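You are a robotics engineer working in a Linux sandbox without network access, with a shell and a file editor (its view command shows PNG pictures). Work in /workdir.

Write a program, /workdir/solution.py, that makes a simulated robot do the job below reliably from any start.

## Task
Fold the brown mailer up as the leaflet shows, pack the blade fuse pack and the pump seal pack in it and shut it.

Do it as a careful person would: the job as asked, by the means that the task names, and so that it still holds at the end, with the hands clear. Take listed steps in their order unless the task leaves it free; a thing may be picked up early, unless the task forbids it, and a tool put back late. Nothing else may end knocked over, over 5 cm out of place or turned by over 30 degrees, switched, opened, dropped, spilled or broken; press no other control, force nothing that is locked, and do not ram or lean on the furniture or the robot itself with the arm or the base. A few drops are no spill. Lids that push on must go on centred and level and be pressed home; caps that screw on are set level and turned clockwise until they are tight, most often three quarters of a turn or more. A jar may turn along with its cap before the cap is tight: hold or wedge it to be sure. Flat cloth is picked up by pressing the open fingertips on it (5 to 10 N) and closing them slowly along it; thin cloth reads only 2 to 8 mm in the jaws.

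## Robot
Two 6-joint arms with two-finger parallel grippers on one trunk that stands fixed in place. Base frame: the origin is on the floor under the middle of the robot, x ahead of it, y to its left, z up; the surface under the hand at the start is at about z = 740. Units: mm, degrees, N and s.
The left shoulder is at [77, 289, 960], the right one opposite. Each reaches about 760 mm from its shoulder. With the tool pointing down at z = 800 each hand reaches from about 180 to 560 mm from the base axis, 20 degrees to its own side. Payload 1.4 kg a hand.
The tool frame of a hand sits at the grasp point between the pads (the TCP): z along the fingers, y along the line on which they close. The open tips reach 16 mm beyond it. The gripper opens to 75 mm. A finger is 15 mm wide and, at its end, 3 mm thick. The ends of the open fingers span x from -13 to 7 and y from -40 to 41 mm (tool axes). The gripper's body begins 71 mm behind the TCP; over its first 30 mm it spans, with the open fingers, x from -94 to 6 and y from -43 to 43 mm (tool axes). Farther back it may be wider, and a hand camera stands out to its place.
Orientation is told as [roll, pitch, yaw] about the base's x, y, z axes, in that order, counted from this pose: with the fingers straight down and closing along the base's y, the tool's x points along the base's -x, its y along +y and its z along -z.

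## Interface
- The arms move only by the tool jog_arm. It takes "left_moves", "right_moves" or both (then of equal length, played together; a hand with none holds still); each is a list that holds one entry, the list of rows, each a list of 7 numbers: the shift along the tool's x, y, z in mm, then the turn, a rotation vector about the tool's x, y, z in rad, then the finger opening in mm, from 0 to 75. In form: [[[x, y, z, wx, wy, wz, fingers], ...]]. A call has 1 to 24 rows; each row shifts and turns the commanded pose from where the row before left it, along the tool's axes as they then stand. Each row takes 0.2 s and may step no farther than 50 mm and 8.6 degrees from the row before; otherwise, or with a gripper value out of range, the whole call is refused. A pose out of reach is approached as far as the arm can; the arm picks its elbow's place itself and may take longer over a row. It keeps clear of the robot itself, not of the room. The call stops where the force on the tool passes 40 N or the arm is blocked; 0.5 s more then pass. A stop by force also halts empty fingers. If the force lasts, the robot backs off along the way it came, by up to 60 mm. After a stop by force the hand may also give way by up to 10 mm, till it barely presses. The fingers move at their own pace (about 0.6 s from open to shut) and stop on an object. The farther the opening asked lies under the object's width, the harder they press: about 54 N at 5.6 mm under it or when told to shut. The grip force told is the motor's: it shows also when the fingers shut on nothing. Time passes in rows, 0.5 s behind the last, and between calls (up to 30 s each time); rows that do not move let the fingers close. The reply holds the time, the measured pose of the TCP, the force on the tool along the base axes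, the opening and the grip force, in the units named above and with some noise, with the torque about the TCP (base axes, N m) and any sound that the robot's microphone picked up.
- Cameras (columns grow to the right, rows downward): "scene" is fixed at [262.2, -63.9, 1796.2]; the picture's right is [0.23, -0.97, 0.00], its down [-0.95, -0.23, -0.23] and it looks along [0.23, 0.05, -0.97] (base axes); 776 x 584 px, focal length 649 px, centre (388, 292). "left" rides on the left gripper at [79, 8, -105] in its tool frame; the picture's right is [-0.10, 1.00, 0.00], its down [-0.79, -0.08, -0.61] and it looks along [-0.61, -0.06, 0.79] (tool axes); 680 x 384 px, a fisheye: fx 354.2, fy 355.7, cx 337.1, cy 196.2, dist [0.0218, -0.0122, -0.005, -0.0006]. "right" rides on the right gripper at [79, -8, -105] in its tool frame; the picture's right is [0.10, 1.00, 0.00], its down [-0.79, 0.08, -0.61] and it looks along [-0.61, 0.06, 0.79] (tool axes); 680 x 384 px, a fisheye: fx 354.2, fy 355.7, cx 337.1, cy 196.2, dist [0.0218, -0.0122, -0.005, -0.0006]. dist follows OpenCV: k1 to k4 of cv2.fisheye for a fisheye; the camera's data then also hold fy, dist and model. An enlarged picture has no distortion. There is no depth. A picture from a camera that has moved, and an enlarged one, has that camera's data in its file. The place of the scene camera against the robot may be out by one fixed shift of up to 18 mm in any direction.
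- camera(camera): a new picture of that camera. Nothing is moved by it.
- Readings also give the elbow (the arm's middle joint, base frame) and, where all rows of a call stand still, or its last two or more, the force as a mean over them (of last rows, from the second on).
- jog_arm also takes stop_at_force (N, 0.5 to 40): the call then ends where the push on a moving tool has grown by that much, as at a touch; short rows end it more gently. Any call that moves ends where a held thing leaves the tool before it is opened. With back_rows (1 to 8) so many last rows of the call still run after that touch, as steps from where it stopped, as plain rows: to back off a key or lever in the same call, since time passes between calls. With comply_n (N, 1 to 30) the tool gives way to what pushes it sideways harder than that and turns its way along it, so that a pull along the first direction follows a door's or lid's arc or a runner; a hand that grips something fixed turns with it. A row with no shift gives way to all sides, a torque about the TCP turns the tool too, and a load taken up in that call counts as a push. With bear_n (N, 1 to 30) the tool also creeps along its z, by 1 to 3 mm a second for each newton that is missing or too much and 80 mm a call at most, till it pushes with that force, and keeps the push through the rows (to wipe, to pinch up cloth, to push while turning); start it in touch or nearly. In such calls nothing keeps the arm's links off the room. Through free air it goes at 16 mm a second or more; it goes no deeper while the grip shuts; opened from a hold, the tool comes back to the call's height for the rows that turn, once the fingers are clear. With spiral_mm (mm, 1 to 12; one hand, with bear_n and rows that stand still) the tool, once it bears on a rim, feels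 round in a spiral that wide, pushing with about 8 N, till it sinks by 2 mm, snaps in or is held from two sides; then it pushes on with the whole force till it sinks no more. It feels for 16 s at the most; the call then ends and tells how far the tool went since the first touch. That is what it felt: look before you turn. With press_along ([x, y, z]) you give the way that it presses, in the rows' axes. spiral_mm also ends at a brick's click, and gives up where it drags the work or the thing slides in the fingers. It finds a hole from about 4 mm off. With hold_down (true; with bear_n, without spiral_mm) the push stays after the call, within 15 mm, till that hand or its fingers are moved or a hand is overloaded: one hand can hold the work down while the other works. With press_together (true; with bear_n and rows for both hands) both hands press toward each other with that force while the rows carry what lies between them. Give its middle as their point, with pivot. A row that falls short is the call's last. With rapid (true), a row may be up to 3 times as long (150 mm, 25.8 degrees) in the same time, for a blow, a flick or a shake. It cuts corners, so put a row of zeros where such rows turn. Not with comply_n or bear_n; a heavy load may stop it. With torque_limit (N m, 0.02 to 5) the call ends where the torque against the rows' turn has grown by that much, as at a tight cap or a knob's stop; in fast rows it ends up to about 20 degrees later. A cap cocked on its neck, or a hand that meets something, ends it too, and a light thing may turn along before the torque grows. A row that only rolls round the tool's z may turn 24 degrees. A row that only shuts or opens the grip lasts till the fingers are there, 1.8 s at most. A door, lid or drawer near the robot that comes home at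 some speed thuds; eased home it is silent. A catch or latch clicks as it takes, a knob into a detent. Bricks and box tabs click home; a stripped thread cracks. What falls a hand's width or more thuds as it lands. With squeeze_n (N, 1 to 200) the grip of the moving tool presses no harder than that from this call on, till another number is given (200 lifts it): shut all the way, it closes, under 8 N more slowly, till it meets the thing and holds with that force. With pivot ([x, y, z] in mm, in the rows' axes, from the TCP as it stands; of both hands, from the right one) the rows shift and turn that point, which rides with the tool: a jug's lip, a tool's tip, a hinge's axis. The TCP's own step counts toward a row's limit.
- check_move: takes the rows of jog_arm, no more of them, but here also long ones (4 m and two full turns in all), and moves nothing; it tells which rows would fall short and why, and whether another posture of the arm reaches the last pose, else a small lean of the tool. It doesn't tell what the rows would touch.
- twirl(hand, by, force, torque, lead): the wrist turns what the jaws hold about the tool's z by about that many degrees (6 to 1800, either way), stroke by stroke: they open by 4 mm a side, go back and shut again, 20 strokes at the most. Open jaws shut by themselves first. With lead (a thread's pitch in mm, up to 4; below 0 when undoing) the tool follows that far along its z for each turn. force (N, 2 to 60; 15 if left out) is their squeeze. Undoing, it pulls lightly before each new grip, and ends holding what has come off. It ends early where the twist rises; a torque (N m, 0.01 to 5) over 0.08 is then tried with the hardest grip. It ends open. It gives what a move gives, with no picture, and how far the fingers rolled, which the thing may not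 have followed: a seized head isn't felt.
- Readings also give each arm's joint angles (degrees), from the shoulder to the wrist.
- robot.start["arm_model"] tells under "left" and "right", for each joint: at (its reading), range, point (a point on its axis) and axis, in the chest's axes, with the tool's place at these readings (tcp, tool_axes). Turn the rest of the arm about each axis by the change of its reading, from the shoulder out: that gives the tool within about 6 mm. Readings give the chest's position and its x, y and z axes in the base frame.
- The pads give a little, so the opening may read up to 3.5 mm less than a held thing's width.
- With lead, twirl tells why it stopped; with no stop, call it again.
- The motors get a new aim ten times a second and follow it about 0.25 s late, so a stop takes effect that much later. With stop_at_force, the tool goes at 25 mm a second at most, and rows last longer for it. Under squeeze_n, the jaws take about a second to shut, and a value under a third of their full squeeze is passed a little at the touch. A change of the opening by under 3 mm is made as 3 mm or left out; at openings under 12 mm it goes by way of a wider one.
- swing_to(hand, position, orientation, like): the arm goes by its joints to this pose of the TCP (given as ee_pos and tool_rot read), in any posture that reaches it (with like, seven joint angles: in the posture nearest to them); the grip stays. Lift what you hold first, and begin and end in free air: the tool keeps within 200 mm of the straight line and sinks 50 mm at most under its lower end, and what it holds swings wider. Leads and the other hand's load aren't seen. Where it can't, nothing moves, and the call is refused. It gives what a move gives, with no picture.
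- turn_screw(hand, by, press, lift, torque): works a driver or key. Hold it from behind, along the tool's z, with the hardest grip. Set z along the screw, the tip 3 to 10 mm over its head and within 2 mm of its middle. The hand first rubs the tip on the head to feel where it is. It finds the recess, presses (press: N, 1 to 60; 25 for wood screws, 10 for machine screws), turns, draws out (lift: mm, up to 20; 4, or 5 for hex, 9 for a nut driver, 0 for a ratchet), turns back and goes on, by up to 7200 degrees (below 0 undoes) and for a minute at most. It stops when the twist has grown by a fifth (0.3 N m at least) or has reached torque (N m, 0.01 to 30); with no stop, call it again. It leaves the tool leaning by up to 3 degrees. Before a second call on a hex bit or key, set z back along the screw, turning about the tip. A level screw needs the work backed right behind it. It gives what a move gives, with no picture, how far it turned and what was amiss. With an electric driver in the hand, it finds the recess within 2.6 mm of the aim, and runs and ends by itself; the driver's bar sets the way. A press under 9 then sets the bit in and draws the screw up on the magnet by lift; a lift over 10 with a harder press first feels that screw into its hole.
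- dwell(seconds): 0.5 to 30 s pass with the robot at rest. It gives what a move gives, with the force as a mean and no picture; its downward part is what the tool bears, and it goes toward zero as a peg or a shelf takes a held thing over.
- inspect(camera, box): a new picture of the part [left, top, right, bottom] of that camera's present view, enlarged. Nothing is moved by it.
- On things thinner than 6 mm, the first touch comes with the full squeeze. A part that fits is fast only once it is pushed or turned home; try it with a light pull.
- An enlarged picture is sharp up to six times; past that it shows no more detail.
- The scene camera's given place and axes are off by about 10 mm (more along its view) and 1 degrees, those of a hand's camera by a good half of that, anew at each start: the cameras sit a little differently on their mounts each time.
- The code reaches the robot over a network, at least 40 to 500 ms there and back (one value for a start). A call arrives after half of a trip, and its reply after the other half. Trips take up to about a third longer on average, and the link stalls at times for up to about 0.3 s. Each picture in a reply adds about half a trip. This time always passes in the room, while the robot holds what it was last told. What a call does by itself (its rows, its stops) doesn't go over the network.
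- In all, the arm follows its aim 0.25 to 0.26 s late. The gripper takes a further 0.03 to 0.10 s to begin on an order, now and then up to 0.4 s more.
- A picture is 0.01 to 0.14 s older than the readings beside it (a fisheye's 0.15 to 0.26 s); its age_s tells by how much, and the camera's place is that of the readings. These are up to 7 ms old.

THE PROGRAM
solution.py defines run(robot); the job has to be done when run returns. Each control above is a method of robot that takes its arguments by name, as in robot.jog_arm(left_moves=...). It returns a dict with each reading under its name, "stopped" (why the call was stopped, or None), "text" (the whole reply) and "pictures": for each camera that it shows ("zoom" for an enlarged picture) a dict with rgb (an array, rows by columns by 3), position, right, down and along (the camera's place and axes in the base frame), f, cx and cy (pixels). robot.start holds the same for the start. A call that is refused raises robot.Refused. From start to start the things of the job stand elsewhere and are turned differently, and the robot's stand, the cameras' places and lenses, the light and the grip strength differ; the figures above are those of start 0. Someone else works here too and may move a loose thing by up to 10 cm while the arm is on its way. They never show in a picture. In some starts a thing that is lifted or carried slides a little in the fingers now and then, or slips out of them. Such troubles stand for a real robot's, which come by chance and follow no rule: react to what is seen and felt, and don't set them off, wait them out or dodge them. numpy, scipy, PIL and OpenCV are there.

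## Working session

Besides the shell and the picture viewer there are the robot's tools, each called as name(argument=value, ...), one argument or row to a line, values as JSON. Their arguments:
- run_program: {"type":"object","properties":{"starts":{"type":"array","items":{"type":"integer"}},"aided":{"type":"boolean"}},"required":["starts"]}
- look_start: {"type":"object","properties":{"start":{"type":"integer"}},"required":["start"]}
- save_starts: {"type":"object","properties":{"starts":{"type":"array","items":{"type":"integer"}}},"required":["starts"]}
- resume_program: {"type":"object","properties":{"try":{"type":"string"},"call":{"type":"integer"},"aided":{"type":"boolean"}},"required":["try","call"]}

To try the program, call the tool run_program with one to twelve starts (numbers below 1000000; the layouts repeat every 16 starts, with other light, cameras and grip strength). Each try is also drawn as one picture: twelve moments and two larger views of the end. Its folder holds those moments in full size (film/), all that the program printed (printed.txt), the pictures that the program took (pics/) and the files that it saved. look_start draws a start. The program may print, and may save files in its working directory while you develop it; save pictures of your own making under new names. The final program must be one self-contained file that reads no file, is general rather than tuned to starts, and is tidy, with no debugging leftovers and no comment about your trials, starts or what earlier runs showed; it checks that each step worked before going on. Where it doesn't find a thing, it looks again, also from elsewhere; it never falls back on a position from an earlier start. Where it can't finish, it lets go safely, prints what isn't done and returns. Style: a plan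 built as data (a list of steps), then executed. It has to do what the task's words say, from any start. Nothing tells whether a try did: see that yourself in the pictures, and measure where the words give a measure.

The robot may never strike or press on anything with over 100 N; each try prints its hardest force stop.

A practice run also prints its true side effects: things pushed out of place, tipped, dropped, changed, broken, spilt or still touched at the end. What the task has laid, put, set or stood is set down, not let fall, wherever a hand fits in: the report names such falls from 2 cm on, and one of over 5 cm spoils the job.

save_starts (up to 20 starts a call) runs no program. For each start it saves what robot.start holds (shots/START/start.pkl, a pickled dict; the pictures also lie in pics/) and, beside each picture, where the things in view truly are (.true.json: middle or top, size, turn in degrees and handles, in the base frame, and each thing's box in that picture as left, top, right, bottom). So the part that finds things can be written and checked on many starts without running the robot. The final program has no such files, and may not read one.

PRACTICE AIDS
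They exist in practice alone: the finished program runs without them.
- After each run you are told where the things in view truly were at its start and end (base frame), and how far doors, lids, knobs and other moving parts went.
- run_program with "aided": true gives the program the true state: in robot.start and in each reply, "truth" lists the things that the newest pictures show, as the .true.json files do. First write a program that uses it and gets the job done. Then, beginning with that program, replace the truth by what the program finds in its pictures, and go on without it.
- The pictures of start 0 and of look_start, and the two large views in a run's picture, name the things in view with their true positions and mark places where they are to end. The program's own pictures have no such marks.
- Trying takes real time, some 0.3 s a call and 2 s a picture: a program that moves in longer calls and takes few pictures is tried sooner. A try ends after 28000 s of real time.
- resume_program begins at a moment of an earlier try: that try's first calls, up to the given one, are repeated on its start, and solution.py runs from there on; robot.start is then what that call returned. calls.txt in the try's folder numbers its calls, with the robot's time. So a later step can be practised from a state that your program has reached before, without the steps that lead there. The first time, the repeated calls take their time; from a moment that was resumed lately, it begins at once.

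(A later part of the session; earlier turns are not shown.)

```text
truly, at the end (base frame, mm): brown mailer middle [391.0, -13.0, 741.0], turned -94.0 degrees; blade fuse pack middle [516.0, 267.0, 749.0], turned -96.0 degrees; brown mailer inside top [395.0, -13.0, 743.0], turned -94.0 degrees; pump seal pack middle [526.0, -492.0, 749.0], turned -83.0 degrees; brown mailer right lid wing middle [457.0, -128.0, 859.0], turned to -1.4 degrees (shut 90.0, open 0.0); brown mailer right inner wall middle [383.0, -127.0, 814.0], turned to 61.3 degrees (shut 90.0, open 0.0); brown mailer right wall top middle [381.0, -152.0, 794.0], turned to 33.6 degrees (shut 90.0, open 0.0); brown mailer left lid wing middle [471.0, 92.0, 859.0], turned to 0.3 degrees (shut 90.0, open 0.0); brown mailer right outer wall middle [383.0, -131.0, 766.0], turned to 50.3 degrees (shut 90.0, open 0.0); brown mailer right front ear middle [349.0, -106.0, 775.0], turned to 89.6 degrees (shut 90.0, open 0.0); brown mailer tuck flap middle [473.0, -19.0, 940.0], turned to -0.0 degrees (shut 90.0, open 0.0); brown mailer right back ear middle [421.0, -112.0, 775.0], turned to 86.8 degrees (shut 90.0, open 0.0); brown mailer left inner wall middle [404.0, 186.0, 742.0], turned to 0.1 degrees (shut 90.0, open 0.0); brown mailer left front ear middle [362.0, 86.0, 775.0], turned to 85.6 degrees (shut 90.0, open 0.0); brown mailer left wall top middle [402.0, 151.0, 742.0], turned to -0.2 degrees (shut 90.0, open 0.0); brown mailer lid middle [464.0, -18.0, 858.0], turned to 2.0 degrees (shut 90.0, open 0.0)
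truly, parts that move: brown mailer left front ear turns from 90 (shut) to 0 (open) degrees: -0 at the start, -11.2 to 152.2 on the way, 85.6 at the end; brown mailer right front ear turns from 90 (shut) to 0 (open) degrees: -0 at the start, -11.2 to 156.9 on the way, 89.6 at the end; brown mailer front wall turns from 90 (shut) to 0 (open) degrees: 0 at the start, -0.1 to 141.8 on the way, 82.1 at the end; brown mailer left wall top turns from 90 (shut) to 0 (open) degrees: 0 at the start, -0.3 to 0.1 on the way, -0.2 at the end; brown mailer left outer wall turns from 90 (shut) to 0 (open) degrees: -0 at the start, -0.1 to 1.2 on the way, 0.1 at the end; brown mailer left inner wall turns from 90 (shut) to 0 (open) degrees: 0 at the start, 0 to 0.4 on the way, 0.1 at the end; brown mailer right outer wall turns from 90 (shut) to 0 (open) degrees: -0 at the start, -0 to 91.4 on the way, 50.3 at the end; brown mailer right wall top turns from 90 (shut) to 0 (open) degrees: 0 at the start, -0.3 to 77.2 on the way, 33.6 at the end
Stopped: could not roll the right side wall in.
FAILED 19 roll the right side wall in call 496 | ['F=91 iR=57(67)', 'F=82 oR=46(50) tR=44(34) iR=56(61)']
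steps 0 3 3 4 6 7 8 10 9 12 11 14 13 16 15 18 19 19 19 19 19 19  t=932

start 9: the program ran to its end; ended at 1256 s after 659 calls; force stops 0; side effects: none; picture: runs/077_start9/film.png
truly, at the start (base frame, mm): brown mailer middle [486.0, 45.0, 741.0], turned -151.0 degrees; blade fuse pack middle [458.0, 309.0, 749.0], turned -114.0 degrees; brown mailer inside top [488.0, 41.0, 743.0], turned -151.0 degrees; pump seal pack middle [454.0, -340.0, 749.0], turned -109.0 degrees; brown mailer right inner wall middle [311.0, -51.0, 741.0], turned to 0.0 degrees (shut 90.0, open 0.0); brown mailer right front ear middle [339.0, 63.0, 741.0], turned to -0.0 degrees (shut 90.0, open 0.0); brown mailer right wall top middle [341.0, -34.0, 741.0], turned to 0.0 degrees (shut 90.0, open 0.0); brown mailer right outer wall middle [372.0, -17.0, 741.0], turned to -0.0 degrees (shut 90.0, open 0.0); brown mailer right back ear middle [422.0, -89.0, 741.0], turned to 0.0 degrees (shut 90.0, open 0.0); brown mailer front wall middle [444.0, 122.0, 741.0], turned to 0.0 degrees (shut 90.0, open 0.0); brown mailer right lid wing middle [473.0, -161.0, 741.0], turned to 0.0 degrees (shut 90.0, open 0.0); brown mailer back wall middle [528.0, -32.0, 741.0], turned to -0.0 degrees (shut 90.0, open 0.0); brown mailer left front ear middle [549.0, 179.0, 741.0], turned to -0.0 degrees (shut 90.0, open 0.0); brown mailer lid middle [570.0, -108.0, 741.0], turned to -0.0 degrees (shut 90.0, open 0.0); brown mailer left outer wall middle [600.0, 107.0, 741.0], turned to -0.0 degrees (shut 90.0, open 0.0); brown mailer tuck flap middle [609.0, -181.0, 741.0], turned to -0.0 degrees (shut 90.0, open 0.0)
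truly, at the end (base frame, mm): brown mailer middle [378.0, -19.0, 741.0], turned -93.0 degrees; brown mailer right wall top middle [373.0, -114.0, 804.0], turned to 91.4 degrees (shut 90.0, open 0.0); brown mailer right front ear middle [341.0, -112.0, 772.0], turned to 89.5 degrees (shut 90.0, open 0.0); brown mailer right outer wall middle [373.0, -117.0, 773.0], turned to 89.6 degrees (shut 90.0, open 0.0); brown mailer left wall top middle [383.0, 77.0, 805.0], turned to 87.8 degrees (shut 90.0, open 0.0); brown mailer right inner wall middle [373.0, -110.0, 773.0], turned to 87.9 degrees (shut 90.0, open 0.0); brown mailer left front ear middle [351.0, 78.0, 772.0], turned to 89.5 degrees (shut 90.0, open 0.0); brown mailer right lid wing middle [374.0, -104.0, 779.0], turned to 93.2 degrees (shut 90.0, open 0.0); brown mailer left outer wall middle [383.0, 80.0, 773.0], turned to 89.6 degrees (shut 90.0, open 0.0); brown mailer left inner wall middle [382.0, 73.0, 774.0], turned to 91.5 degrees (shut 90.0, open 0.0); brown mailer left lid wing middle [383.0, 66.0, 779.0], turned to 94.8 degrees (shut 90.0, open 0.0)
truly, parts that move: brown mailer right inner wall turns from 90 (shut) to 0 (open) degrees: 0 at the start, 0 to 111.4 on the way, 87.9 at the end; brown mailer right front ear turns from 90 (shut) to 0 (open) degrees: -0 at the start, -12.3 to 155.8 on the way, 89.5 at the end; brown mailer right wall top turns from 90 (shut) to 0 (open) degrees: 0 at the start, -0.3 to 91.6 on the way, 91.4 at the end; brown mailer right outer wall turns from 90 (shut) to 0 (open) degrees: -0 at the start, -0 to 90.5 on the way, 89.6 at the end; brown mailer right back ear turns from 90 (shut) to 0 (open) degrees: 0 at the start, -8.2 to 151.7 on the way, 89.5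 at the end; brown mailer front wall turns from 90 (shut) to 0 (open) degrees: 0 at the start, -0.1 to 142.3 on the way, 89.2 at the end; brown mailer right lid wing turns from 90 (shut) to 0 (open) degrees: 0 at the start, 0 to 155.9 on the way, 93.2 at the end; brown mailer back wall turns from 90 (shut) to 0 (open) degrees: -0 at the start, -0 to 96.2 on the way, 91.2 at the end
steps 0 1 2 3 3 3 3 4 6 7 8 10 9 12 11 14 13 16 15 18 19 20 21 22 23 24 25 26 27 28 29 30 31 32 DONE t=1256
```

```bash
cd /workdir && for s in 4 7; do echo "== $s"; awk '/^18 /{p=1} p' runs/077_start$s/log.txt | grep -v '!!' | cut -c1-190 | head -95; done
```

```text
== 4
18 lift the right side call 297 t=682
      .298 release r[182  3 60] e[-1 8 4] p[0 0 0] g64 |  | 372 -5 -88
      .299 see r[229 -44 236] e[1 1 3] p[0 0 0] g64 |  | 372 -5 -88
   #302 370,-5,-87 d-2,0,1 q555/569 v3
      .303 hold l[53 -59 48] e[1 -3 -1] p[-0 0 0] g36 |  | 372 -5 -88
      .305 hold l[54 -62 48] e[1 -4 -1] p[-0  0 -19] g3 | F=90 B=79 | 370 -5 -88
   #307 368,-5,-87 d-2,-0,1 q342/345 v2 F=88
      .308 catch r[237 -5  0] e[1 1 1] p[0 0 0] g50 |  | 370 -5 -88
      .309 catch r[228 -4  0] e[-2 2 2] p[-3 0 0] g50 |  | 370 -5 -88
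      .310 catch r[227 -4  0] e[-3 2 2] p[-6 0 0] g51 |  | 370 -5 -88
      .311 catch r[226 -5  0] e[-1 -1 0] p[-3.3 0  0 ] g50 |  | 370 -5 -88
      .312 catch r[226 -5  1] e[-1 -1 -1] p[-3.3 0 -0 ] g50 |  | 370 -5 -88
      .313 catch r[226 -4  7] e[-1 -0 1] p[-3.3 -0 -0 ] g50 | oR=2 | 370 -5 -88
      .314 catch r[226 -4 15] e[-0 0 1] p[-3.3 0 -0.1] g50 | tR=3 iR=2 | 370 -5 -88
      .315 catch r[226 -5  7] e[-1 -1 -0] p[-3.3 0 -0.1] g50 |  | 370 -5 -88
      .316 catch r[237 -8  6] e[1 -4 -1] p[0 0 0] g50 |  | 370 -5 -88
      .317 catch r[237 -7  0] e[1 -1 1] p[0 0 0] g50 |  | 370 -5 -88
      .318 catch r[236 -7  0] e[6 -1 2] p[-3 0 0] g50 |  | 370 -5 -88
      .319 catch r[226 -5  0] e[-4 1 2] p[-6 0 0] g50 |  | 370 -4 -87
      .320 catch r[224 -6  1] e[-2 -0 0] p[-3.3 0  0 ] g50 |  | 370 -4 -87
      .321 catch r[225 -5  4] e[-0 0 0] p[-3.3 0 -0 ] g50 |  | 370 -4 -87
      .322 lift_side r[221 -7  9] e[-5 -1 2] p[-3.5 0 -0.1] g50 | oR=4 | 370 -4 -87
      .323 lift_side r[158 -5 95] e[1 0 0] p[-0.8 0  0.4] g50 | oR=51 tR=8 iR=8 | 370 -4 -87
      .324 lift_side r[248  3 111] e[3 8 3] p[0 0 0] g50 | tR=1 iR=1 | 370 -4 -88
      .325 see r[228 -44 238] e[0 1 5] p[0 0 0] g50 | oR=22 | 370 -4 -88
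   #327 368,-4,-87 d-2,0,1 q353/359 v2 L47 oR=21
19 roll the right side wall in call 327 t=740
      .329 raise_side r[169 -23 83] e[0 -1 -2] p[-0.4 0  0.3] g75 | oR=48 tR=5 iR=5 | 370 -4 -88
      .330 raise_side r[149 -24 99] e[-1 -2 0] p[-0.7 -0  0.4] g75 | oR=60 | 370 -4 -88
      .331 raise_side r[126 -24 108] e[1 -2 -1] p[-0.7 0.1 0.2] g75 | oR=73 | 370 -4 -88
      .332 raise_side r[103 -24 112] e[1 -2 1] p[-0.8 0.3 0.1] g75 | oR=85 | 370 -4 -88
      .333 roll_side r[80 -23 115] e[-3 -1 6] p[-2.1 -0 -0.6] g75 | oR=90 tR=13 iR=11 | 370 -4 -88
      .334 roll_side r[66 -23 108] e[-4 -1 5] p[-1.6 0.1 -1.8] g75 | tR=27 iR=14 | 370 -4 -88
      .335 roll_side r[56 -23 93] e[-2 -1 0] p[-0.8 0.1 -2.8] g75 | tR=48 | 370 -4 -88
      .336 roll_side r[50 -23 76] e[2 -1 -3] p[0.1 0.2 -3.1] g75 | tR=64 iR=18 eBR=94 | 370 -4 -88
      .337 roll_side r[49 -23 59] e[6 -1 -5] p[0.2 0.2 -3 ] g75 | tR=70 iR=37 | 370 -4 -88
      .338 roll_side r[43 -22 49] e[0 -0 -2] p[-0.4 0.3 -2.4] g63 | tR=72 iR=42 eBR=97 | 370 -4 -88
      .339 roll_side r[46 -22 40] e[-3 0 -0] p[-0.4 0.4 -2 ] g54 | iR=54 eBR=92 | 370 -4 -88
      .340 roll_side r[55 -21 31] e[-2 1 0] p[-0.1 0.3 -1.6] g44 | tR=70 iR=69 | 370 -4 -88
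      .341 roll_side r[56 -21 30] e[0 -1 -1] p[0 0 -2] g44 |  | 370 -4 -88
      .342 let_go l[57 -58 48] e[3 1 -0] p[-0 0 0] g3 | oR=89 iR=74 eBR=90 | 369 -1 -88
      .344 let_go l[171 -60 134] e[1 10 4] p[-0 0 0] g36 | F=85 | 368 -3 -87
      .345 roll_side r[66 -27 20] e[-4 -5 -4] p[0 0 -2] g44 | eFR=90 B=81 tR=64 iR=93 | 367 -2 -88
      .346 roll_side r[72 -27 19] e[-3 -5 -3] p[0 0 -2] g38 | oR=90 iR=99 eBR=92 | 367 -2 -88
  >>#347 stopped in row 5 (right hand): the held thing left the tool; the commanded pose is now the measured one
      .350 roll_side r[109 -27 33] e[-3 -2 -4] p[0 0 -2] g23 | iR=116 eBR=90 | 371 -3 -90
      .353 roll_side r[91 -24 29] e[-5 1 -3] p[1 0 -7] g20 | tR=61 iR=119 | 375 3 -90
      .354 roll_side r[90 -25 29] e[-7 -0 -3] p[2  0 -10] g23 |  | 376 5 -91
      .355 roll_side r[91 -25 28] e[-7 -1 -3] p[2.6  0 -12 ] g26 |  | 376 6 -91
      .356 roll_side r[90 -25 28] e[-9 -1 -3] p[2.8  0 -12 ] g29 | tR=63 iR=117 | 376 6 -92
      .357 roll_side r[90 -26 27] e[-10 -1 -2] p[3 -0 -12] g32 |  | 377 7 -93
      .358 relax |  | 381 13 -93 tilt1
      .360 roll_side r[78 -18 115] e[5 1 2] p[0 0 0] g60 | oR=52 tR=39 iR=71 eBR=85 | 380 -2 -90
      .361 see l[232 -23 231] e[1 -1 -2] p[-0 0 0] g36 r[228 -46 239] e[0 -0 6] p[0 0 0] g60 |  | 380 -2 -90
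   #364 379,-2,-90 d-1,-0,0 q518/524 v3 L53 oR=50(52) tR=49(39) iR=64(71)
19 roll the right side wall in call 364 t=799
      .365 hold l[52 -58 47] e[-0 -2 -2] p[-0 0 0] g36 |  | 380 -2 -90
      .367 hold l[52 -59 48] e[1 0 2] p[-0 0 0] g3 | F=88 | 368 1 -90 tilt1
      .368 hold l[54 -63 46] e[1 -5 -2] p[-0  0 -19] g3 | F=90 | 366 3 -90
   #370 364,4,-90 d-2,1,0 q308/312 v2 eBR=94(85) iR=63(70)
      .371 raise_side r[98 -27 71] e[1 -5 -3] p[0 0 0] g75 | iR=74 | 366 4 -90
      .372 raise_side r[96 -24 69] e[0 -2 -1] p[0  0 -2.2] g75 | tR=41 iR=76 | 366 4 -90
      .373 raise_side r[83 -24 69] e[-1 -2 -0] p[-0.4 0.2 -2.1] g75 | oR=62 eBR=113 | 366 4 -90
      .374 raise_side r[71 -24 66] e[-2 -2 0] p[-0.7 0.4 -2.1] g74 | B=89 oR=73 iR=74 eBR=140 | 366 4 -90
      .375 raise_side r[60 -21 62] e[-2 1 2] p[-0.9 0.6 -2.1] g74 | B=92 oR=74 eBR=132 | 366 4 -90
      .376 raise_side r[50 -18 60] e[-2 4 7] p[-1.1 0.5 -2.3] g74 | tR=39 iR=78 lid=3 | 366 4 -90
      .377 roll_side r[48 -10 59] e[-0 12 19] p[-0.5 -0 -1.9] g56 | oR=79 tR=5 iR=110 wR=-1 | 371 11 -88
      .378 roll_side r[51 -10 63] e[3 -1 4] p[0 0 -2] g54 | B=83 tR=28 iR=86 eBR=95 | 370 11 -88
      .379 let_go l[59 -55 45] e[3 2 -1] p[-0 0 0] g3 | tR=30 eBR=93 | 369 11 -89
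      .381 let_go l[171 -61 133] e[1 9 3] p[-0 0 0] g36 | F=85 oR=76 | 369 13 -89
      .382 roll_side r[67 -27 84] e[9 -5 -9] p[0 0 -2] g75 | oR=52 iR=70 eBR=87 | 360 6 -90
      .383 roll_side r[51 -24 166] e[-7 3 2] p[0 0 0] g75 |  | 361 8 -90
      .384 see l[230 -34 231] e[-0 -2 -2] p[-0 0 0] g36 r[229 -37 236] e[-0 -1 3] p[0 0 0] g75 |  | 361 8 -90
   #387 359,8,-90 d-2,-0,0 q470/508 v3 L62 oR=49(52) tR=43(29) iR=58(70)
19 roll the right side wall in call 387 t=843
      .388 hold l[52 -59 47] e[0 -2 -2] p[-0 0 0] g36 |  | 361 8 -90
      .390 hold l[53 -64 44] e[0 -6 -2] p[-0  0 -19] g3 | F=90 B=80 | 359 9 -90
   #392 357,8,-89 d-2,-1,1 q309/310 v2 eBR=94(87) iR=58(70)
      .393 raise_side r[100 -26 79] e[-0 -4 -3] p[0 0 0] g75 | iR=74 | 359 9 -90
      .394 raise_side r[103 -26 71] e[2 -4 -7] p[0  0 -2.2] g75 | oR=46 tR=33 iR=82 | 359 9 -90
      .395 raise_side r[87 -24 74] e[-0 -2 -3] p[-0.6 0.4 -1.6] g75 | oR=52 | 359 9 -90
      .396 raise_side r[72 -22 72] e[-2 0 -3] p[-1  0.5 -1.3] g75 | oR=61 eBR=93 | 359 9 -90
      .397 raise_side r[58 -19 70] e[-4 3 1] p[-1.2 0.5 -1 ] g75 | oR=59 tR=29 iR=73 eBR=97 | 359 9 -90
      .398 raise_side r[50 -21 60] e[-1 1 -1] p[-1.2 0.3 -1.1] g75 | oR=65 iR=70 eBR=93 | 359 9 -90
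      .399 roll_side r[58 -20 51] e[15 2 -1] p[-0.5 -0 -2.1] g65 | tR=20 iR=88 | 359 9 -90
      .400 roll_side r[64 -20 44] e[16 2 4] p[-1.9 -0.1 -1.8] g64 | tR=18 iR=96 | 359 9 -90
      .401 roll_side r[69 -20 44] e[12 2 13] p[-2.5 -0.2 -1.8] g64 | oR=67 eBR=97 | 359 9 -90
      .402 roll_side r[71 -20 45] e[3 0 1] p[0 0 -2] g64 | oR=65 eBR=92 | 359 9 -90
      .403 let_go l[52 -57 47] e[0 5 2] p[-0 0 0] g3 | F=88 | 359 9 -90
      .405 let_go l[172 -59 132] e[2 11 2] p[-0 0 0] g36 | F=85 | 359 9 -90
      .406 roll_side r[60 -17 36] e[-10  5 13] p[0 0 -2] g64 | B=90 oR=83 eBR=138 | 364 7 -93
      .407 roll_side r[62 -17 35] e[-13  5 12] p[0 0 -2] g64 | B=92 oR=84 tR=14 iR=98 eBR=142 wR=-4 | 365 7 -93
      .408 roll_side r[93 -18 45] e[-19  7  8] p[0 0 -2] g64 | eBR=138 wR=-1 | 365 6 -94
      .410 roll_side r[82 -18 41] e[-0 -1 -1] p[1 -0 -7] g63 | tR=17 iR=96 eBR=139 wR=-4 | 365 6 -94
  >>#411 stopped in row 3 (right hand): the held thing left the tool; the commanded pose is now the measured one
== 7
18 lift the right side call 281 t=591
      .282 release r[181  0 60] e[1 8 4] p[0 0 0] g64 |  | 383 2 -86
      .283 see r[228 -43 238] e[0 1 5] p[0 0 0] g64 |  | 383 2 -86
   #286 392,-4,-88 d9,-6,-2 q435/443 v3
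      .287 hold l[53 -57 45] e[1 -1 -4] p[-0 0 0] g36 |  | 383 2 -86
      .289 hold l[58 -63 40] e[5 -5 -5] p[-0  0 -19] g2 | F=91 B=80 | 381 2 -86 tilt1
   #291 389,-3,-88 d8,-5,-2 tilt1 q250/272 v2 F=91
      .292 catch r[237 -5  1] e[2 1 2] p[0 0 0] g50 |  | 381 2 -86 tilt2
      .293 catch r[229 -4  1] e[-1 2 3] p[-3 0 0] g50 |  | 381 2 -86 tilt2
      .294 catch r[229 -4  1] e[-0 2 2] p[-6 0 0] g51 |  | 381 2 -86 tilt2
      .295 catch r[227 -5  1] e[-2 -1 0] p[-3.3 -0  0 ] g50 |  | 381 2 -86 tilt2
      .296 catch r[228 -4  3] e[-1 -0 0] p[-3.3 -0 -0 ] g50 |  | 381 2 -86 tilt2
      .297 catch r[228 -4  6] e[-2 -0 -0] p[-3.3 -0 -0 ] g50 | oR=2 | 381 2 -86 tilt2
      .298 catch r[228 -3 14] e[-0 0 -0] p[-3.3 -0 -0.1] g50 | oR=4 tR=2 iR=2 | 381 2 -86 tilt2
      .299 catch r[227 -4  9] e[-2 -0 2] p[-3.3 -0 -0.1] g50 | oR=2 | 381 2 -86 tilt2
      .300 catch r[239 -6  9] e[1 -3 2] p[0 0 0] g50 |  | 381 2 -86 tilt2
      .301 catch r[237 -6  1] e[1 -0 2] p[0 0 0] g50 |  | 381 2 -86 tilt2
      .302 catch r[236 -6  1] e[7 0 2] p[-3 0 0] g50 |  | 381 2 -86 tilt2
      .303 catch r[228 -5  1] e[-2 1 2] p[-6 0 0] g51 |  | 381 2 -86 tilt2
      .304 catch r[226 -6  1] e[-2 -0 0] p[-3.3 -0  0 ] g50 |  | 382 2 -86 tilt2
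      .305 catch r[226 -6  6] e[-2 -0 2] p[-3.3 0 -0 ] g50 |  | 382 2 -86 tilt2
      .306 lift_side r[222 -6 11] e[-6 -0 3] p[-3.5 -0 -0.1] g50 | oR=5 | 382 2 -86 tilt2
      .307 lift_side r[158 -5 98] e[-1 -0 1] p[-0.8 -0  0.4] g50 | oR=52 tR=8 iR=7 | 382 2 -86 tilt2
      .308 lift_side r[251  5 115] e[4 10 5] p[0 0 0] g50 | tR=1 iR=1 | 382 2 -86 tilt2
      .309 see r[228 -43 238] e[-0 1 5] p[0 0 0] g50 | oR=22 | 382 2 -86 tilt2
   #311 389,-3,-87 d7,-5,-1 tilt2 q238/255 v2 L41 oR=22
19 roll the right side wall in call 311 t=641
      .313 raise_side r[171 -21 86] e[2 1 0] p[-0.4 0  0.3] g74 | oR=48 tR=5 iR=4 | 382 2 -86 tilt2
      .314 raise_side r[149 -24 101] e[-1 -2 3] p[-0.7 0  0.4] g74 | oR=62 | 382 2 -86 tilt2
      .315 raise_side r[125 -23 110] e[0 -1 2] p[-0.7 0.1 -0 ] g74 | oR=75 | 382 2 -86 tilt2
      .316 raise_side r[103 -23 112] e[1 -1 1] p[-0.7 0.2 -0.3] g74 | oR=86 eBR=89 | 382 2 -86 tilt2
      .317 roll_side r[81 -22 114] e[-3 -0 5] p[-2.1 0 -0.6] g74 | oR=90 tR=14 iR=12 eBR=91 | 382 2 -86 tilt2
      .318 roll_side r[68 -23 107] e[-2 -1 4] p[-1.6 0 -1.7] g75 | tR=29 | 382 2 -86 tilt2
      .319 roll_side r[56 -22 94] e[-2 -0 1] p[-0.9 0.1 -2.6] g75 | tR=48 | 382 2 -86 tilt2
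      .320 roll_side r[50 -22 78] e[2 0 -1] p[-0.1 0.1 -3 ] g75 | tR=60 iR=23 eBR=92 | 382 2 -86 tilt2
      .321 roll_side r[47 -21 63] e[4 1 -1] p[-0.1 0.1 -3 ] g75 | tR=65 iR=36 | 382 2 -86 tilt1
      .322 roll_side r[42 -23 51] e[-0 -1 -0] p[-0.5 -0 -2.8] g63 | oR=89 tR=75 iR=38 | 382 2 -86 tilt1
      .323 roll_side r[47 -22 41] e[-1 -0 1] p[-0.5 0.1 -2.6] g54 | tR=77 iR=47 | 382 2 -86
      .324 roll_side r[58 -21 31] e[1 1 -0] p[-0.4 0.1 -2.3] g44 | tR=75 iR=64 | 382 2 -86
      .325 roll_side r[58 -21 30] e[0 -0 -0] p[0 0 -2] g43 |  | 382 2 -86
      .326 let_go l[52 -56 44] e[-4 4 4] p[-0 0 0] g2 | F=89 eBR=90 | 381 2 -86
      .328 let_go l[170 -58 134] e[-0 12 4] p[-0 0 0] g36 | eFL=86 eFR=92 F=86 | 381 1 -86
      .329 roll_side r[63 -24 21] e[-7 -2 -3] p[0 0 -2] g44 | iR=79 eBR=92 B=82 | 378 6 -87
      .330 roll_side r[71 -25 21] e[-4 -3 -2] p[0 0 -2] g38 | iR=88 | 379 5 -87
  >>#331 stopped in row 5 (right hand): the held thing left the tool; the commanded pose is now the measured one
      .334 roll_side r[109 -26 34] e[-3 -1 -3] p[0 0 -2] g23 | eFR=90 tR=69 iR=110 eBR=90 | 381 4 -88
      .337 roll_side r[93 -25 30] e[-3 -1 -1] p[1 0 -7] g21 | tR=66 iR=114 | 383 8 -89
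      .338 roll_side r[93 -26 29] e[-4 -2 -1] p[2  0 -10] g23 |  | 383 9 -89
      .339 roll_side r[93 -26 29] e[-5 -2 -1] p[2.6 -0 -12 ] g26 |  | 383 10 -90
      .340 roll_side r[94 -26 29] e[-5 -2 -1] p[2.8 -0 -12 ] g30 | tR=69 iR=111 | 383 10 -90
      .341 roll_side r[92 -27 28] e[-7 -2 -0] p[3 -0 -12] g34 |  | 384 12 -91
      .342 relax |  | 386 15 -91 tilt2
      .344 roll_side r[85 -23 118] e[5 2 3] p[0 0 0] g60 | oR=52 tR=43 iR=67 eBR=85 | 385 -1 -89
      .345 see l[232 -24 229] e[0 -1 -4] p[-0 0 0] g36 r[230 -44 238] e[2 1 5] p[0 0 0] g60 |  | 385 -1 -89
   #348 393,-6,-90 d8,-5,-1 q345/363 v3 L43 F=85 oR=49(52) tR=49(43) iR=64(67)
19 roll the right side wall in call 348 t=691
      .349 hold l[52 -60 46] e[0 -3 -3] p[-0 0 0] g36 |  | 385 -1 -89
      .351 hold l[56 -65 42] e[4 -6 -5] p[-0  0 -19] g3 | F=90 B=80 | 381 -1 -89
   #353 388,-7,-90 d7,-6,-1 q229/259 v2 F=91
      .354 raise_side r[96 -27 72] e[-0 -5 -3] p[0 0 0] g75 | iR=70 | 381 -1 -89
      .355 raise_side r[96 -25 69] e[-1 -3 -1] p[0  0 -2.2] g75 | oR=50 tR=45 iR=72 | 381 -1 -89
      .356 raise_side r[82 -24 69] e[-2 -2 0] p[-0.3 0.3 -2.1] g75 | oR=62 eBR=111 | 381 -1 -89
      .357 raise_side r[71 -24 66] e[-2 -2 1] p[-0.5 0.5 -2.2] g75 | oR=71 iR=70 eBR=135 B=87 | 381 -1 -89
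      .358 raise_side r[60 -22 64] e[-2 0 4] p[-0.8 0.7 -2.2] g75 | oR=74 eBR=143 | 381 -1 -89
      .359 raise_side r[50 -18 61] e[-3 4 9] p[-1  0.7 -2.6] g75 | iR=72 eBR=137 B=92 | 381 -1 -89
      .360 roll_side r[59 -21 43] e[10 1 3] p[-0.5 -0 -1.9] g64 | oR=71 tR=15 iR=100 eBR=104 B=84 | 381 -1 -89
      .361 roll_side r[63 -20 41] e[6 2 11] p[-1.4 -0.1 -1.8] g64 | oR=73 eBR=108 | 381 -1 -89
      .362 roll_side r[65 -20 42] e[2 0 1] p[0 0 -2] g64 | eBR=105 | 381 -1 -89
      .363 let_go l[54 -55 45] e[-2 4 4] p[-0 0 0] g3 | F=88 oR=71 eBR=103 | 381 0 -89
      .365 let_go l[172 -60 133] e[2 10 3] p[-0 0 0] g36 | F=85 | 381 0 -89
      .366 roll_side r[43 -19 36] e[-27  3 12] p[0 0 -2] g63 | oR=83 tR=12 iR=102 eBR=133 B=92 lid=2 wR=-5 | 387 13 -92
      .367 roll_side r[46 -17 35] e[-29  5 13] p[0 0 -2] g63 |  | 387 14 -92
      .368 roll_side r[79 -20 41] e[-33  5  4] p[0 0 -2] g63 |  | 387 12 -93
      .370 roll_side r[51 -17 40] e[-17  1  2] p[1 -0 -7] g63 | eBR=130 | 391 27 -94
  >>#371 stopped in row 3 (right hand): the held thing left the tool; the commanded pose is now the measured one
      .374 roll_side r[77 -28 23] e[8 -10 -15] p[2 -0 -10] g45 | eFR=85 F=80 oR=72 tR=38 iR=58 eBR=86 B=81 wR=-1 | 388 35 -94
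      .375 roll_side r[76 -29 24] e[7 -10 -14] p[2.6 -0 -12 ] g45 | oR=74 tR=40 iR=56 | 388 35 -94
      .376 roll_side r[76 -29 25] e[5 -10 -12] p[2.8  0 -12 ] g45 | oR=77 | 389 35 -94
      .377 roll_side r[75 -28 26] e[4 -9 -10] p[3  0 -12] g45 | eFR=87 oR=80 tR=42 | 390 34 -95
      .378 relax |  | 390 34 -95
      .380 roll_side r[73 -29 107] e[4 1 1] p[0 0 0] g60 | oR=49 tR=32 iR=60 | 390 36 -95
      .381 see l[231 -34 230] e[1 1 -3] p[-0 0 0] g36 r[231 -33 235] e[1 1 2] p[0 0 0] g60 |  | 390 36 -95
   #385 400,30,-97 d10,-6,-2 q477/492 v3 L90 F=80 oR=46(49) tR=41(32) iR=55(60)
19 roll the right side wall in call 385 t=742
      .386 hold l[53 -58 47] e[1 -2 -2] p[-0 0 0] g36 |  | 390 36 -95
      .388 hold l[52 -57 49] e[-0 -1 2] p[-0 0 0] g2 | eFR=91 F=89 B=78 | 386 6 -89 tilt1
      .389 hold l[54 -60 47] e[2 -3 -2] p[-0  0 -19] g2 |  | 385 7 -89
   #391 393,2,-90 d8,-5,-1 q280/310 v2 F=90 B=77 iR=54(60)
      .392 raise_side r[110 -26 82] e[0 -4 -3] p[0 0 0] g74 | iR=64 | 385 7 -89
      .393 raise_side r[114 -27 74] e[4 -5 -7] p[0  0 -2.2] g74 | oR=47 tR=36 iR=69 | 385 7 -89
      .394 raise_side r[92 -20 80] e[-2 2 -2] p[-0.8 0.5 -1.6] g74 | oR=51 iR=71 | 385 7 -89
      .395 raise_side r[76 -22 78] e[-3 0 -2] p[-0.9 0.3 -1.4] g74 | oR=55 tR=39 iR=74 | 385 7 -89
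      .396 raise_side r[62 -22 72] e[-2 -0 -3] p[-1.1 0.3 -1.2] g74 | oR=56 tR=36 iR=67 | 385 7 -89
      .397 raise_side r[50 -23 65] e[-0 -1 -1] p[-1.3 0.3 -1 ] g74 | oR=67 | 385 7 -89
      .398 roll_side r[58 -22 54] e[15 -0 3] p[-0.5 0 -2.1] g65 | tR=19 iR=93 | 385 7 -89
```

```bash
cd /workdir && for d in runs/077_start{2,3,5,6,9,10,14,15} runs/076_start{1,11,13,8,9}; do echo "== $d"; awk '/roll the/{p=1;n=0} /lock the/{p=0} p&&/let_go/{n=1;next} p&&n&&(/roll_side/||/relax/)' $d/log.txt | grep -v '!!' | sed 's/roll_side //; s/ p\[[^]]*\]//; s/| [0-9]* [-0-9]* [-0-9]*//; s/^ *//; s/ e[FB][RL]=[0-9]*//g; s/ [FB]=[0-9]*//g' | cut -c1-70 | paste -sd' ' | sed 's/\.[0-9][0-9][0-9] /;/g; s/ | */ /g' | sed 's/;l\[/\n;l[/' ; done
```

```text
== runs/077_start2
;r[63 -25 20] e[-6 -3 -4] g44 tR=86 iR=69  ;r[71 -26 20] e[-4 -4 -3] g38 iR=76  ;r[105 -25 33] e[-7 -0 -5] g23 tR=69 iR=110  ;r[87 -21 29] e[-6 2 -1] g20 ;r[88 -21 29] e[-7 2 -1] g23 ;r[87 -22 28] e[-8 1 -1] g26 tR=71  ;r[86 -23 28] e[-10  0 -1] g29 iR=108  ;r[87 -23 27] e[-10 -0 -1] g33 tR=74  ;relax tilt1 ;r[74 -20 115] e[3 -0 3] g60 iR=106  
;l[62 -22 22] e[-8 0 -2] g43 iL=55  ;l[68 -25 22] e[-6 -3 -0] g38 iL=64  ;l[103 -23 36] e[-9 2 -2] g24 iL=104 tL=70  ;l[89 -20 32] e[-4 2 -1] g20 iL=109  ;l[89 -21 31] e[-5 1 -1] g22 iL=101 tL=80  ;relax tilt1 ;l[72 -13 118] e[1 3 3] g60 
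== runs/077_start3
;r[61 -25 22] e[-9 -3 -2] g44 iR=67 tR=88  ;r[69 -26 22] e[-6 -4 -1] g40 iR=73  ;r[106 -24 35] e[-5 0 -2] g23 iR=109 tR=69 oR=90  ;r[93 -23 31] e[-3 -0 -0] g20 iR=111  ;r[91 -23 31] e[-6 -0 -0] g23 iR=107 tR=73  ;r[92 -23 31] e[-6 -1 0] g26 iR=106 tR=75  ;r[92 -24 30] e[-7 -1 0] g29 ;r[92 -24 30] e[-8 -1 0] g32 iR=102 tR=78  ;relax tilt1 ;r[81 -18 117] e[5 1 2] g60 
;l[62 -22 20] e[-8 0 -4] g42 iL=59  ;l[67 -24 21] e[-8 -2 -2] g38 oL=90 tL=93 iL=68  ;l[104 -24 34] e[-8 0 -3] g24 tL=69 iL=106  ;l[89 -21 30] e[-4 1 -0] g21 tL=73  ;l[87 -21 30] e[-8 2 -0] g22 tL=79 iL=101  ;l[87 -21 30] e[-8 2 0] g26 ;relax tilt1 ;l[71 -14 116] e[4 1 2] g60 
== runs/077_start5
;r[63 -26 19] e[-7 -4 -5] g42 tR=84 iR=73  ;r[71 -28 18] e[-4 -6 -5] g39 iR=80  ;r[107 -27 32] e[-5 -3 -5] g24 tR=69 iR=109  ;r[93 -26 28] e[-3 -0 -2] g21 iR=111  ;r[91 -27 28] e[-6 -1 -2] g23 tR=71 iR=109  ;r[91 -27 27] e[-6 -1 -1] g26 ;r[89 -27 27] e[-10 -1 -1] g29 tR=74 iR=106  ;r[89 -27 26] e[-11 -1 -1] g33 tR=76 iR=105  ;relax tilt1 ;r[77 -25 111] e[4 -1 1] g60 
;l[64 -24 19] e[-6 -2 -4] g43 iL=56  ;l[67 -23 20] e[-8 -1 -2] g40 iL=61  ;l[102 -26 34] e[-9 -1 -3] g24 tL=69 iL=106  ;l[90 -24 30] e[-2 0 -0] g21 tL=73  ;l[91 -24 30] e[-2 -0 0] g23 tL=80 iL=101  ;relax tilt2 ;l[78 -20 119] e[1 2 3] g60 
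== runs/077_start6
;r[62 -25 20] e[-7 -3 -4] g44 iR=67 tR=88  ;r[70 -25 20] e[-5 -3 -3] g39 iR=74  ;r[107 -24 34] e[-5 1 -3] g23 iR=109 tR=69 oR=90  ;r[92 -22 30] e[-4 1 -1] g20 iR=111  ;r[92 -23 30] e[-5 -0 -1] g23 iR=108 tR=72  ;r[91 -23 29] e[-7 -0 -1] g26 iR=106 tR=74  ;r[91 -24 28] e[-8 -1 -1] g29 iR=105 tR=76  ;r[91 -24 28] e[-8 -1 -0] g32 ;relax tilt2 ;r[81 -19 117] e[5 0 2] g60 
;l[62 -23 19] e[-8 -1 -5] g43 iL=56  ;l[63 -23 22] e[-12 -1 -0] g38 tL=97 iL=63  tilt1 ;l[103 -24 34] e[-8 1 -3] g24 tL=69 iL=106  ;l[89 -20 30] e[-4 2 -0] g20 tL=71 iL=109  ;l[89 -21 30] e[-5 2 0] g23 tL=80 iL=101  ;relax tilt1 ;l[77 -15 114] e[3 2 0] g60 
== runs/077_start9
;r[63 -24 17] e[-7 -2 -6] g44 iR=68 tR=88  ;r[68 -24 19] e[-7 -2 -4] g38 iR=75  ;r[104 -25 31] e[-7 -1 -6] g23 iR=110 tR=69  ;r[83 -23 29] e[-9 0 -3] g20 tR=71  ;r[84 -23 29] e[-9 -0 -2] g23 iR=108 tR=72  ;r[85 -24 29] e[-9 -1 -2] g26 iR=106 tR=74  ;r[86 -24 29] e[-9 -1 -2] g30 ;r[85 -24 28] e[-11 -1 -1] g33 iR=104 tR=77  ;relax tilt2 ;r[77 -21 115] e[6 -1 2] g60 
;l[62 -22 20] e[-7 -0 -4] g42 iL=56  ;l[65 -22 21] e[-9 -0 -1] g39 iL=60  ;l[102 -24 34] e[-9 1 -3] g25 tL=70 iL=104  ;l[88 -21 30] e[-4 1 -0] g20 tL=72 iL=108  ;l[88 -21 29] e[-5 1 -1] g23 tL=79 iL=102  ;l[89 -21 29] e[-4 0 -0] g26 ;relax tilt1 ;l[77 -16 115] e[3 1 2] g60 iL=100 
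== runs/077_start10
;r[63 -25 20] e[-7 -3 -4] g43 tR=87 iR=68  ;r[70 -27 19] e[-5 -5 -3] g39 iR=74  ;r[106 -25 33] e[-6 -1 -4] g24 tR=69 iR=109  ;r[91 -24 29] e[-3 -0 -2] g21 iR=111  ;r[90 -25 28] e[-5 -1 -3] g23 tR=71  ;r[90 -25 27] e[-6 -2 -3] g26 iR=108  ;r[90 -26 27] e[-8 -2 -2] g29 tR=73  ;r[88 -26 26] e[-10 -3 -2] g32 tR=75 iR=105  ;relax tilt1 ;r[79 -23 115] e[5 -0 3] g60 
;l[63 -23 21] e[-7 -1 -3] g43 iL=53  ;l[69 -24 21] e[-6 -2 -1] g39 iL=60  ;l[103 -24 35] e[-8 0 -2] g24 tL=70 iL=103  ;l[89 -22 30] e[-4 1 -1] g20 iL=109  ;l[87 -22 30] e[-7 0 -1] g22 tL=79 iL=101  ;l[88 -23 29] e[-7 0 -2] g25 ;relax tilt1 ;l[76 -15 116] e[4 2 3] g60 iL=100 
== runs/077_start14
;r[63 -24 20] e[-6 -2 -4] g42 tR=91 iR=64  ;r[72 -27 20] e[-3 -5 -3] g39 iR=70  ;r[109 -26 33] e[-3 -2 -4] g24 tR=68 iR=108  ;r[93 -24 29] e[-4 1 -2] g20 iR=110  ;r[91 -24 28] e[-8 0 -2] g22 tR=74 iR=106  ;r[89 -25 27] e[-10 -0 -3] g25 tR=77 iR=103  ;r[90 -25 27] e[-10 -0 -2] g29 tR=79 iR=101  ;r[87 -26 26] e[-14 -1 -2] g31 ;relax ;r[78 -21 114] e[5 1 2] g60 
;l[60 -25 20] e[-10 -3 -4] g42 iL=55  ;l[66 -26 22] e[-9 -4 -0] g39 iL=60  tilt1 ;l[101 -27 34] e[-11 -2 -3] g25 iL=104 tL=70  ;l[85 -24 30] e[-6 1 -1] g20 iL=108 tL=72  ;l[83 -25 30] e[-9 -0 -1] g23 iL=100 tL=80  ;relax ;l[69 -22 114] e[1 -0 3] g60 
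== runs/077_start15
;r[64 -23 20] e[-5 -1 -4] g43 tR=88 iR=69 oR=89  ;r[70 -23 20] e[-5 -1 -3] g38 iR=74  ;r[105 -22 33] e[-7 2 -4] g23 tR=69 iR=109 oR=90  ;r[90 -21 29] e[-5 1 -1] g20 iR=110  ;r[89 -22 29] e[-6 -0 -1] g23 tR=72 iR=108  ;r[90 -22 28] e[-6 -0 -1] g26 tR=74 iR=107  ;r[89 -23 28] e[-8 -1 -0] g29 ;r[88 -23 28] e[-10 -1  1] g32 tR=76 iR=104  ;relax tilt1 ;r[77 -18 115] e[4 1 3] g60 
;l[59 -24 20] e[-10 -2 -4] g43 iL=57  ;l[65 -25 21] e[-10 -3 -2] g39 oL=90 iL=65 tL=95  ;l[102 -25 34] e[-9 0 -3] g24 iL=108 tL=69  ;l[86 -22 30] e[-6 1 -1] g20 tL=73  ;l[84 -23 29] e[-9 0 -1] g23 iL=101 tL=80  ;relax tilt1 ;l[70 -16 117] e[4 2 3] g60 
== runs/076_start1
;r[66 -24 18] e[-9 -2 -4] g38 iR=78 oR=90  ;r[105 -26 31] e[-6 -1 -6] g23 tR=68 iR=110  ;r[84 -23 27] e[-8 -0 -6] g20 tR=71  ;r[75 -20 27] e[-18  3 -6] g21 tR=72 iR=108  ;r[76 -21 26] e[-19  1 -5] g24 tR=75 iR=105  ;r[77 -23 27] e[-19 -1 -5] g27 tR=77 iR=104  ;r[78 -24 28] e[-18 -1 -3] g30 ;relax oL=2  tilt2 ;r[68 -20 117] e[4 0 2] g60 tR=75  
;l[64 -26 22] e[-11 -4 -1] g39 iL=60  tilt1 ;l[101 -25 34] e[-11 -0 -3] g24 tL=69 iL=107  ;l[84 -22 30] e[-7 1 -2] g20 tL=71 iL=109  ;l[80 -22 29] e[-12  1 -2] g22 tL=79 iL=102  ;l[81 -23 29] e[-13  0 -1] g24 ;relax tilt1 ;l[69 -17 115] e[4 1 2] g60 iL=100 
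== runs/076_start11
;r[67 -20 21] e[-8 2 -1] g40 tR=78 iR=85  ;r[107 -22 34] e[-5 2 -3] g23 oR=90 tR=69 iR=110  ;r[90 -19 30] e[-5 2 -2] g20 iR=112  ;r[85 -19 30] e[-11  2 -2] g22 tR=73 iR=107  ;r[84 -20 30] e[-13  1 -1] g24 tR=76 iR=104  ;r[85 -21 30] e[-13  0 -0] g28 tR=78  ;r[86 -22 31] e[-13 -1  1] g30 iR=101  ;relax tilt1 ;r[76 -19 120] e[4 1 3] g60 
;l[67 -24 20] e[-8 -2 -3] g39 tL=95 iL=66  ;l[104 -23 34] e[-8 2 -3] g24 oL=90 tL=69 iL=106  ;l[90 -21 29] e[-4 1 -2] g20 iL=110  ;l[85 -21 28] e[-9 0 -2] g22 tL=77 iL=103  ;l[83 -21 28] e[-12  1 -2] g24 tL=80 iL=100  ;relax ;l[73 -15 112] e[4 2 1] g60 
== runs/076_start13
;r[65 -25 19] e[-10 -3 -4] g39 tR=90 iR=71  ;r[105 -27 32] e[-7 -2 -5] g24 tR=69 iR=108  ;r[87 -22 27] e[-6 2 -4] g20 iR=110  ;r[82 -23 27] e[-12  1 -3] g22 ;r[83 -24 27] e[-13 -1 -3] g25 tR=71  ;r[83 -25 26] e[-13 -1 -3] g28 iR=108  ;r[84 -26 26] e[-13 -2 -2] g32 tR=73  ;relax iR=106  tilt1 ;r[71 -22 116] e[3 -0 3] g60 
;l[67 -25 22] e[-8 -3 -1] g39 iL=60  ;l[101 -25 36] e[-10 -1 -1] g25 tL=71 iL=102  ;l[87 -22 32] e[-5 2 -0] g20 tL=75 iL=105  ;l[84 -23 32] e[-8 1 -0] g22 tL=78 iL=103  ;l[85 -23 31] e[-8 1 0] g25 ;l[85 -25 31] e[-9 -1 1] g28 tL=80 iL=101  ;relax tilt2 ;l[71 -21 120] e[3 0 2] g60 
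== runs/076_start8
;r[66 -26 19] e[-9 -4 -3] g38 tR=87 iR=77  ;r[105 -26 31] e[-7 -1 -6] g24 tR=69 iR=109  ;r[88 -23 28] e[-6 1 -1] g21 ;r[86 -24 27] e[-9 0 -1] g23 tR=71  ;r[83 -23 27] e[-12  1 -1] g26 ;r[82 -24 27] e[-14 -0 -0] g29 tR=74 iR=106  ;r[83 -25 27] e[-14 -1  0] g33 ;relax tilt2 ;r[70 -18 117] e[5 1 4] g60 iR=104  
;l[64 -24 22] e[-11 -2 -1] g38 tL=95 iL=66  ;l[99 -25 34] e[-12  0 -3] g25 oL=90 tL=70 iL=105  ;l[83 -22 30] e[-6 1 -1] g20 tL=72 iL=108  ;l[79 -22 30] e[-11  1 -0] g22 tL=80 iL=101  ;relax ;l[66 -18 112] e[1 2 1] g60 
== runs/076_start9
;r[69 -22 19] e[-6 0 -3] g40 iR=86  ;r[106 -25 32] e[-5 -0 -5] g23 iR=110 tR=68 oR=90  ;r[87 -22 30] e[-7 1 -2] g20 iR=112  ;r[81 -22 30] e[-14  1 -2] g22 ;r[81 -23 30] e[-15 -0 -2] g25 ;r[82 -23 29] e[-15 -0 -2] g28 iR=110 tR=70  ;r[83 -23 30] e[-14 -1 -0] g32 ;relax tilt2 ;r[73 -20 118] e[4 -0 2] g60 
```

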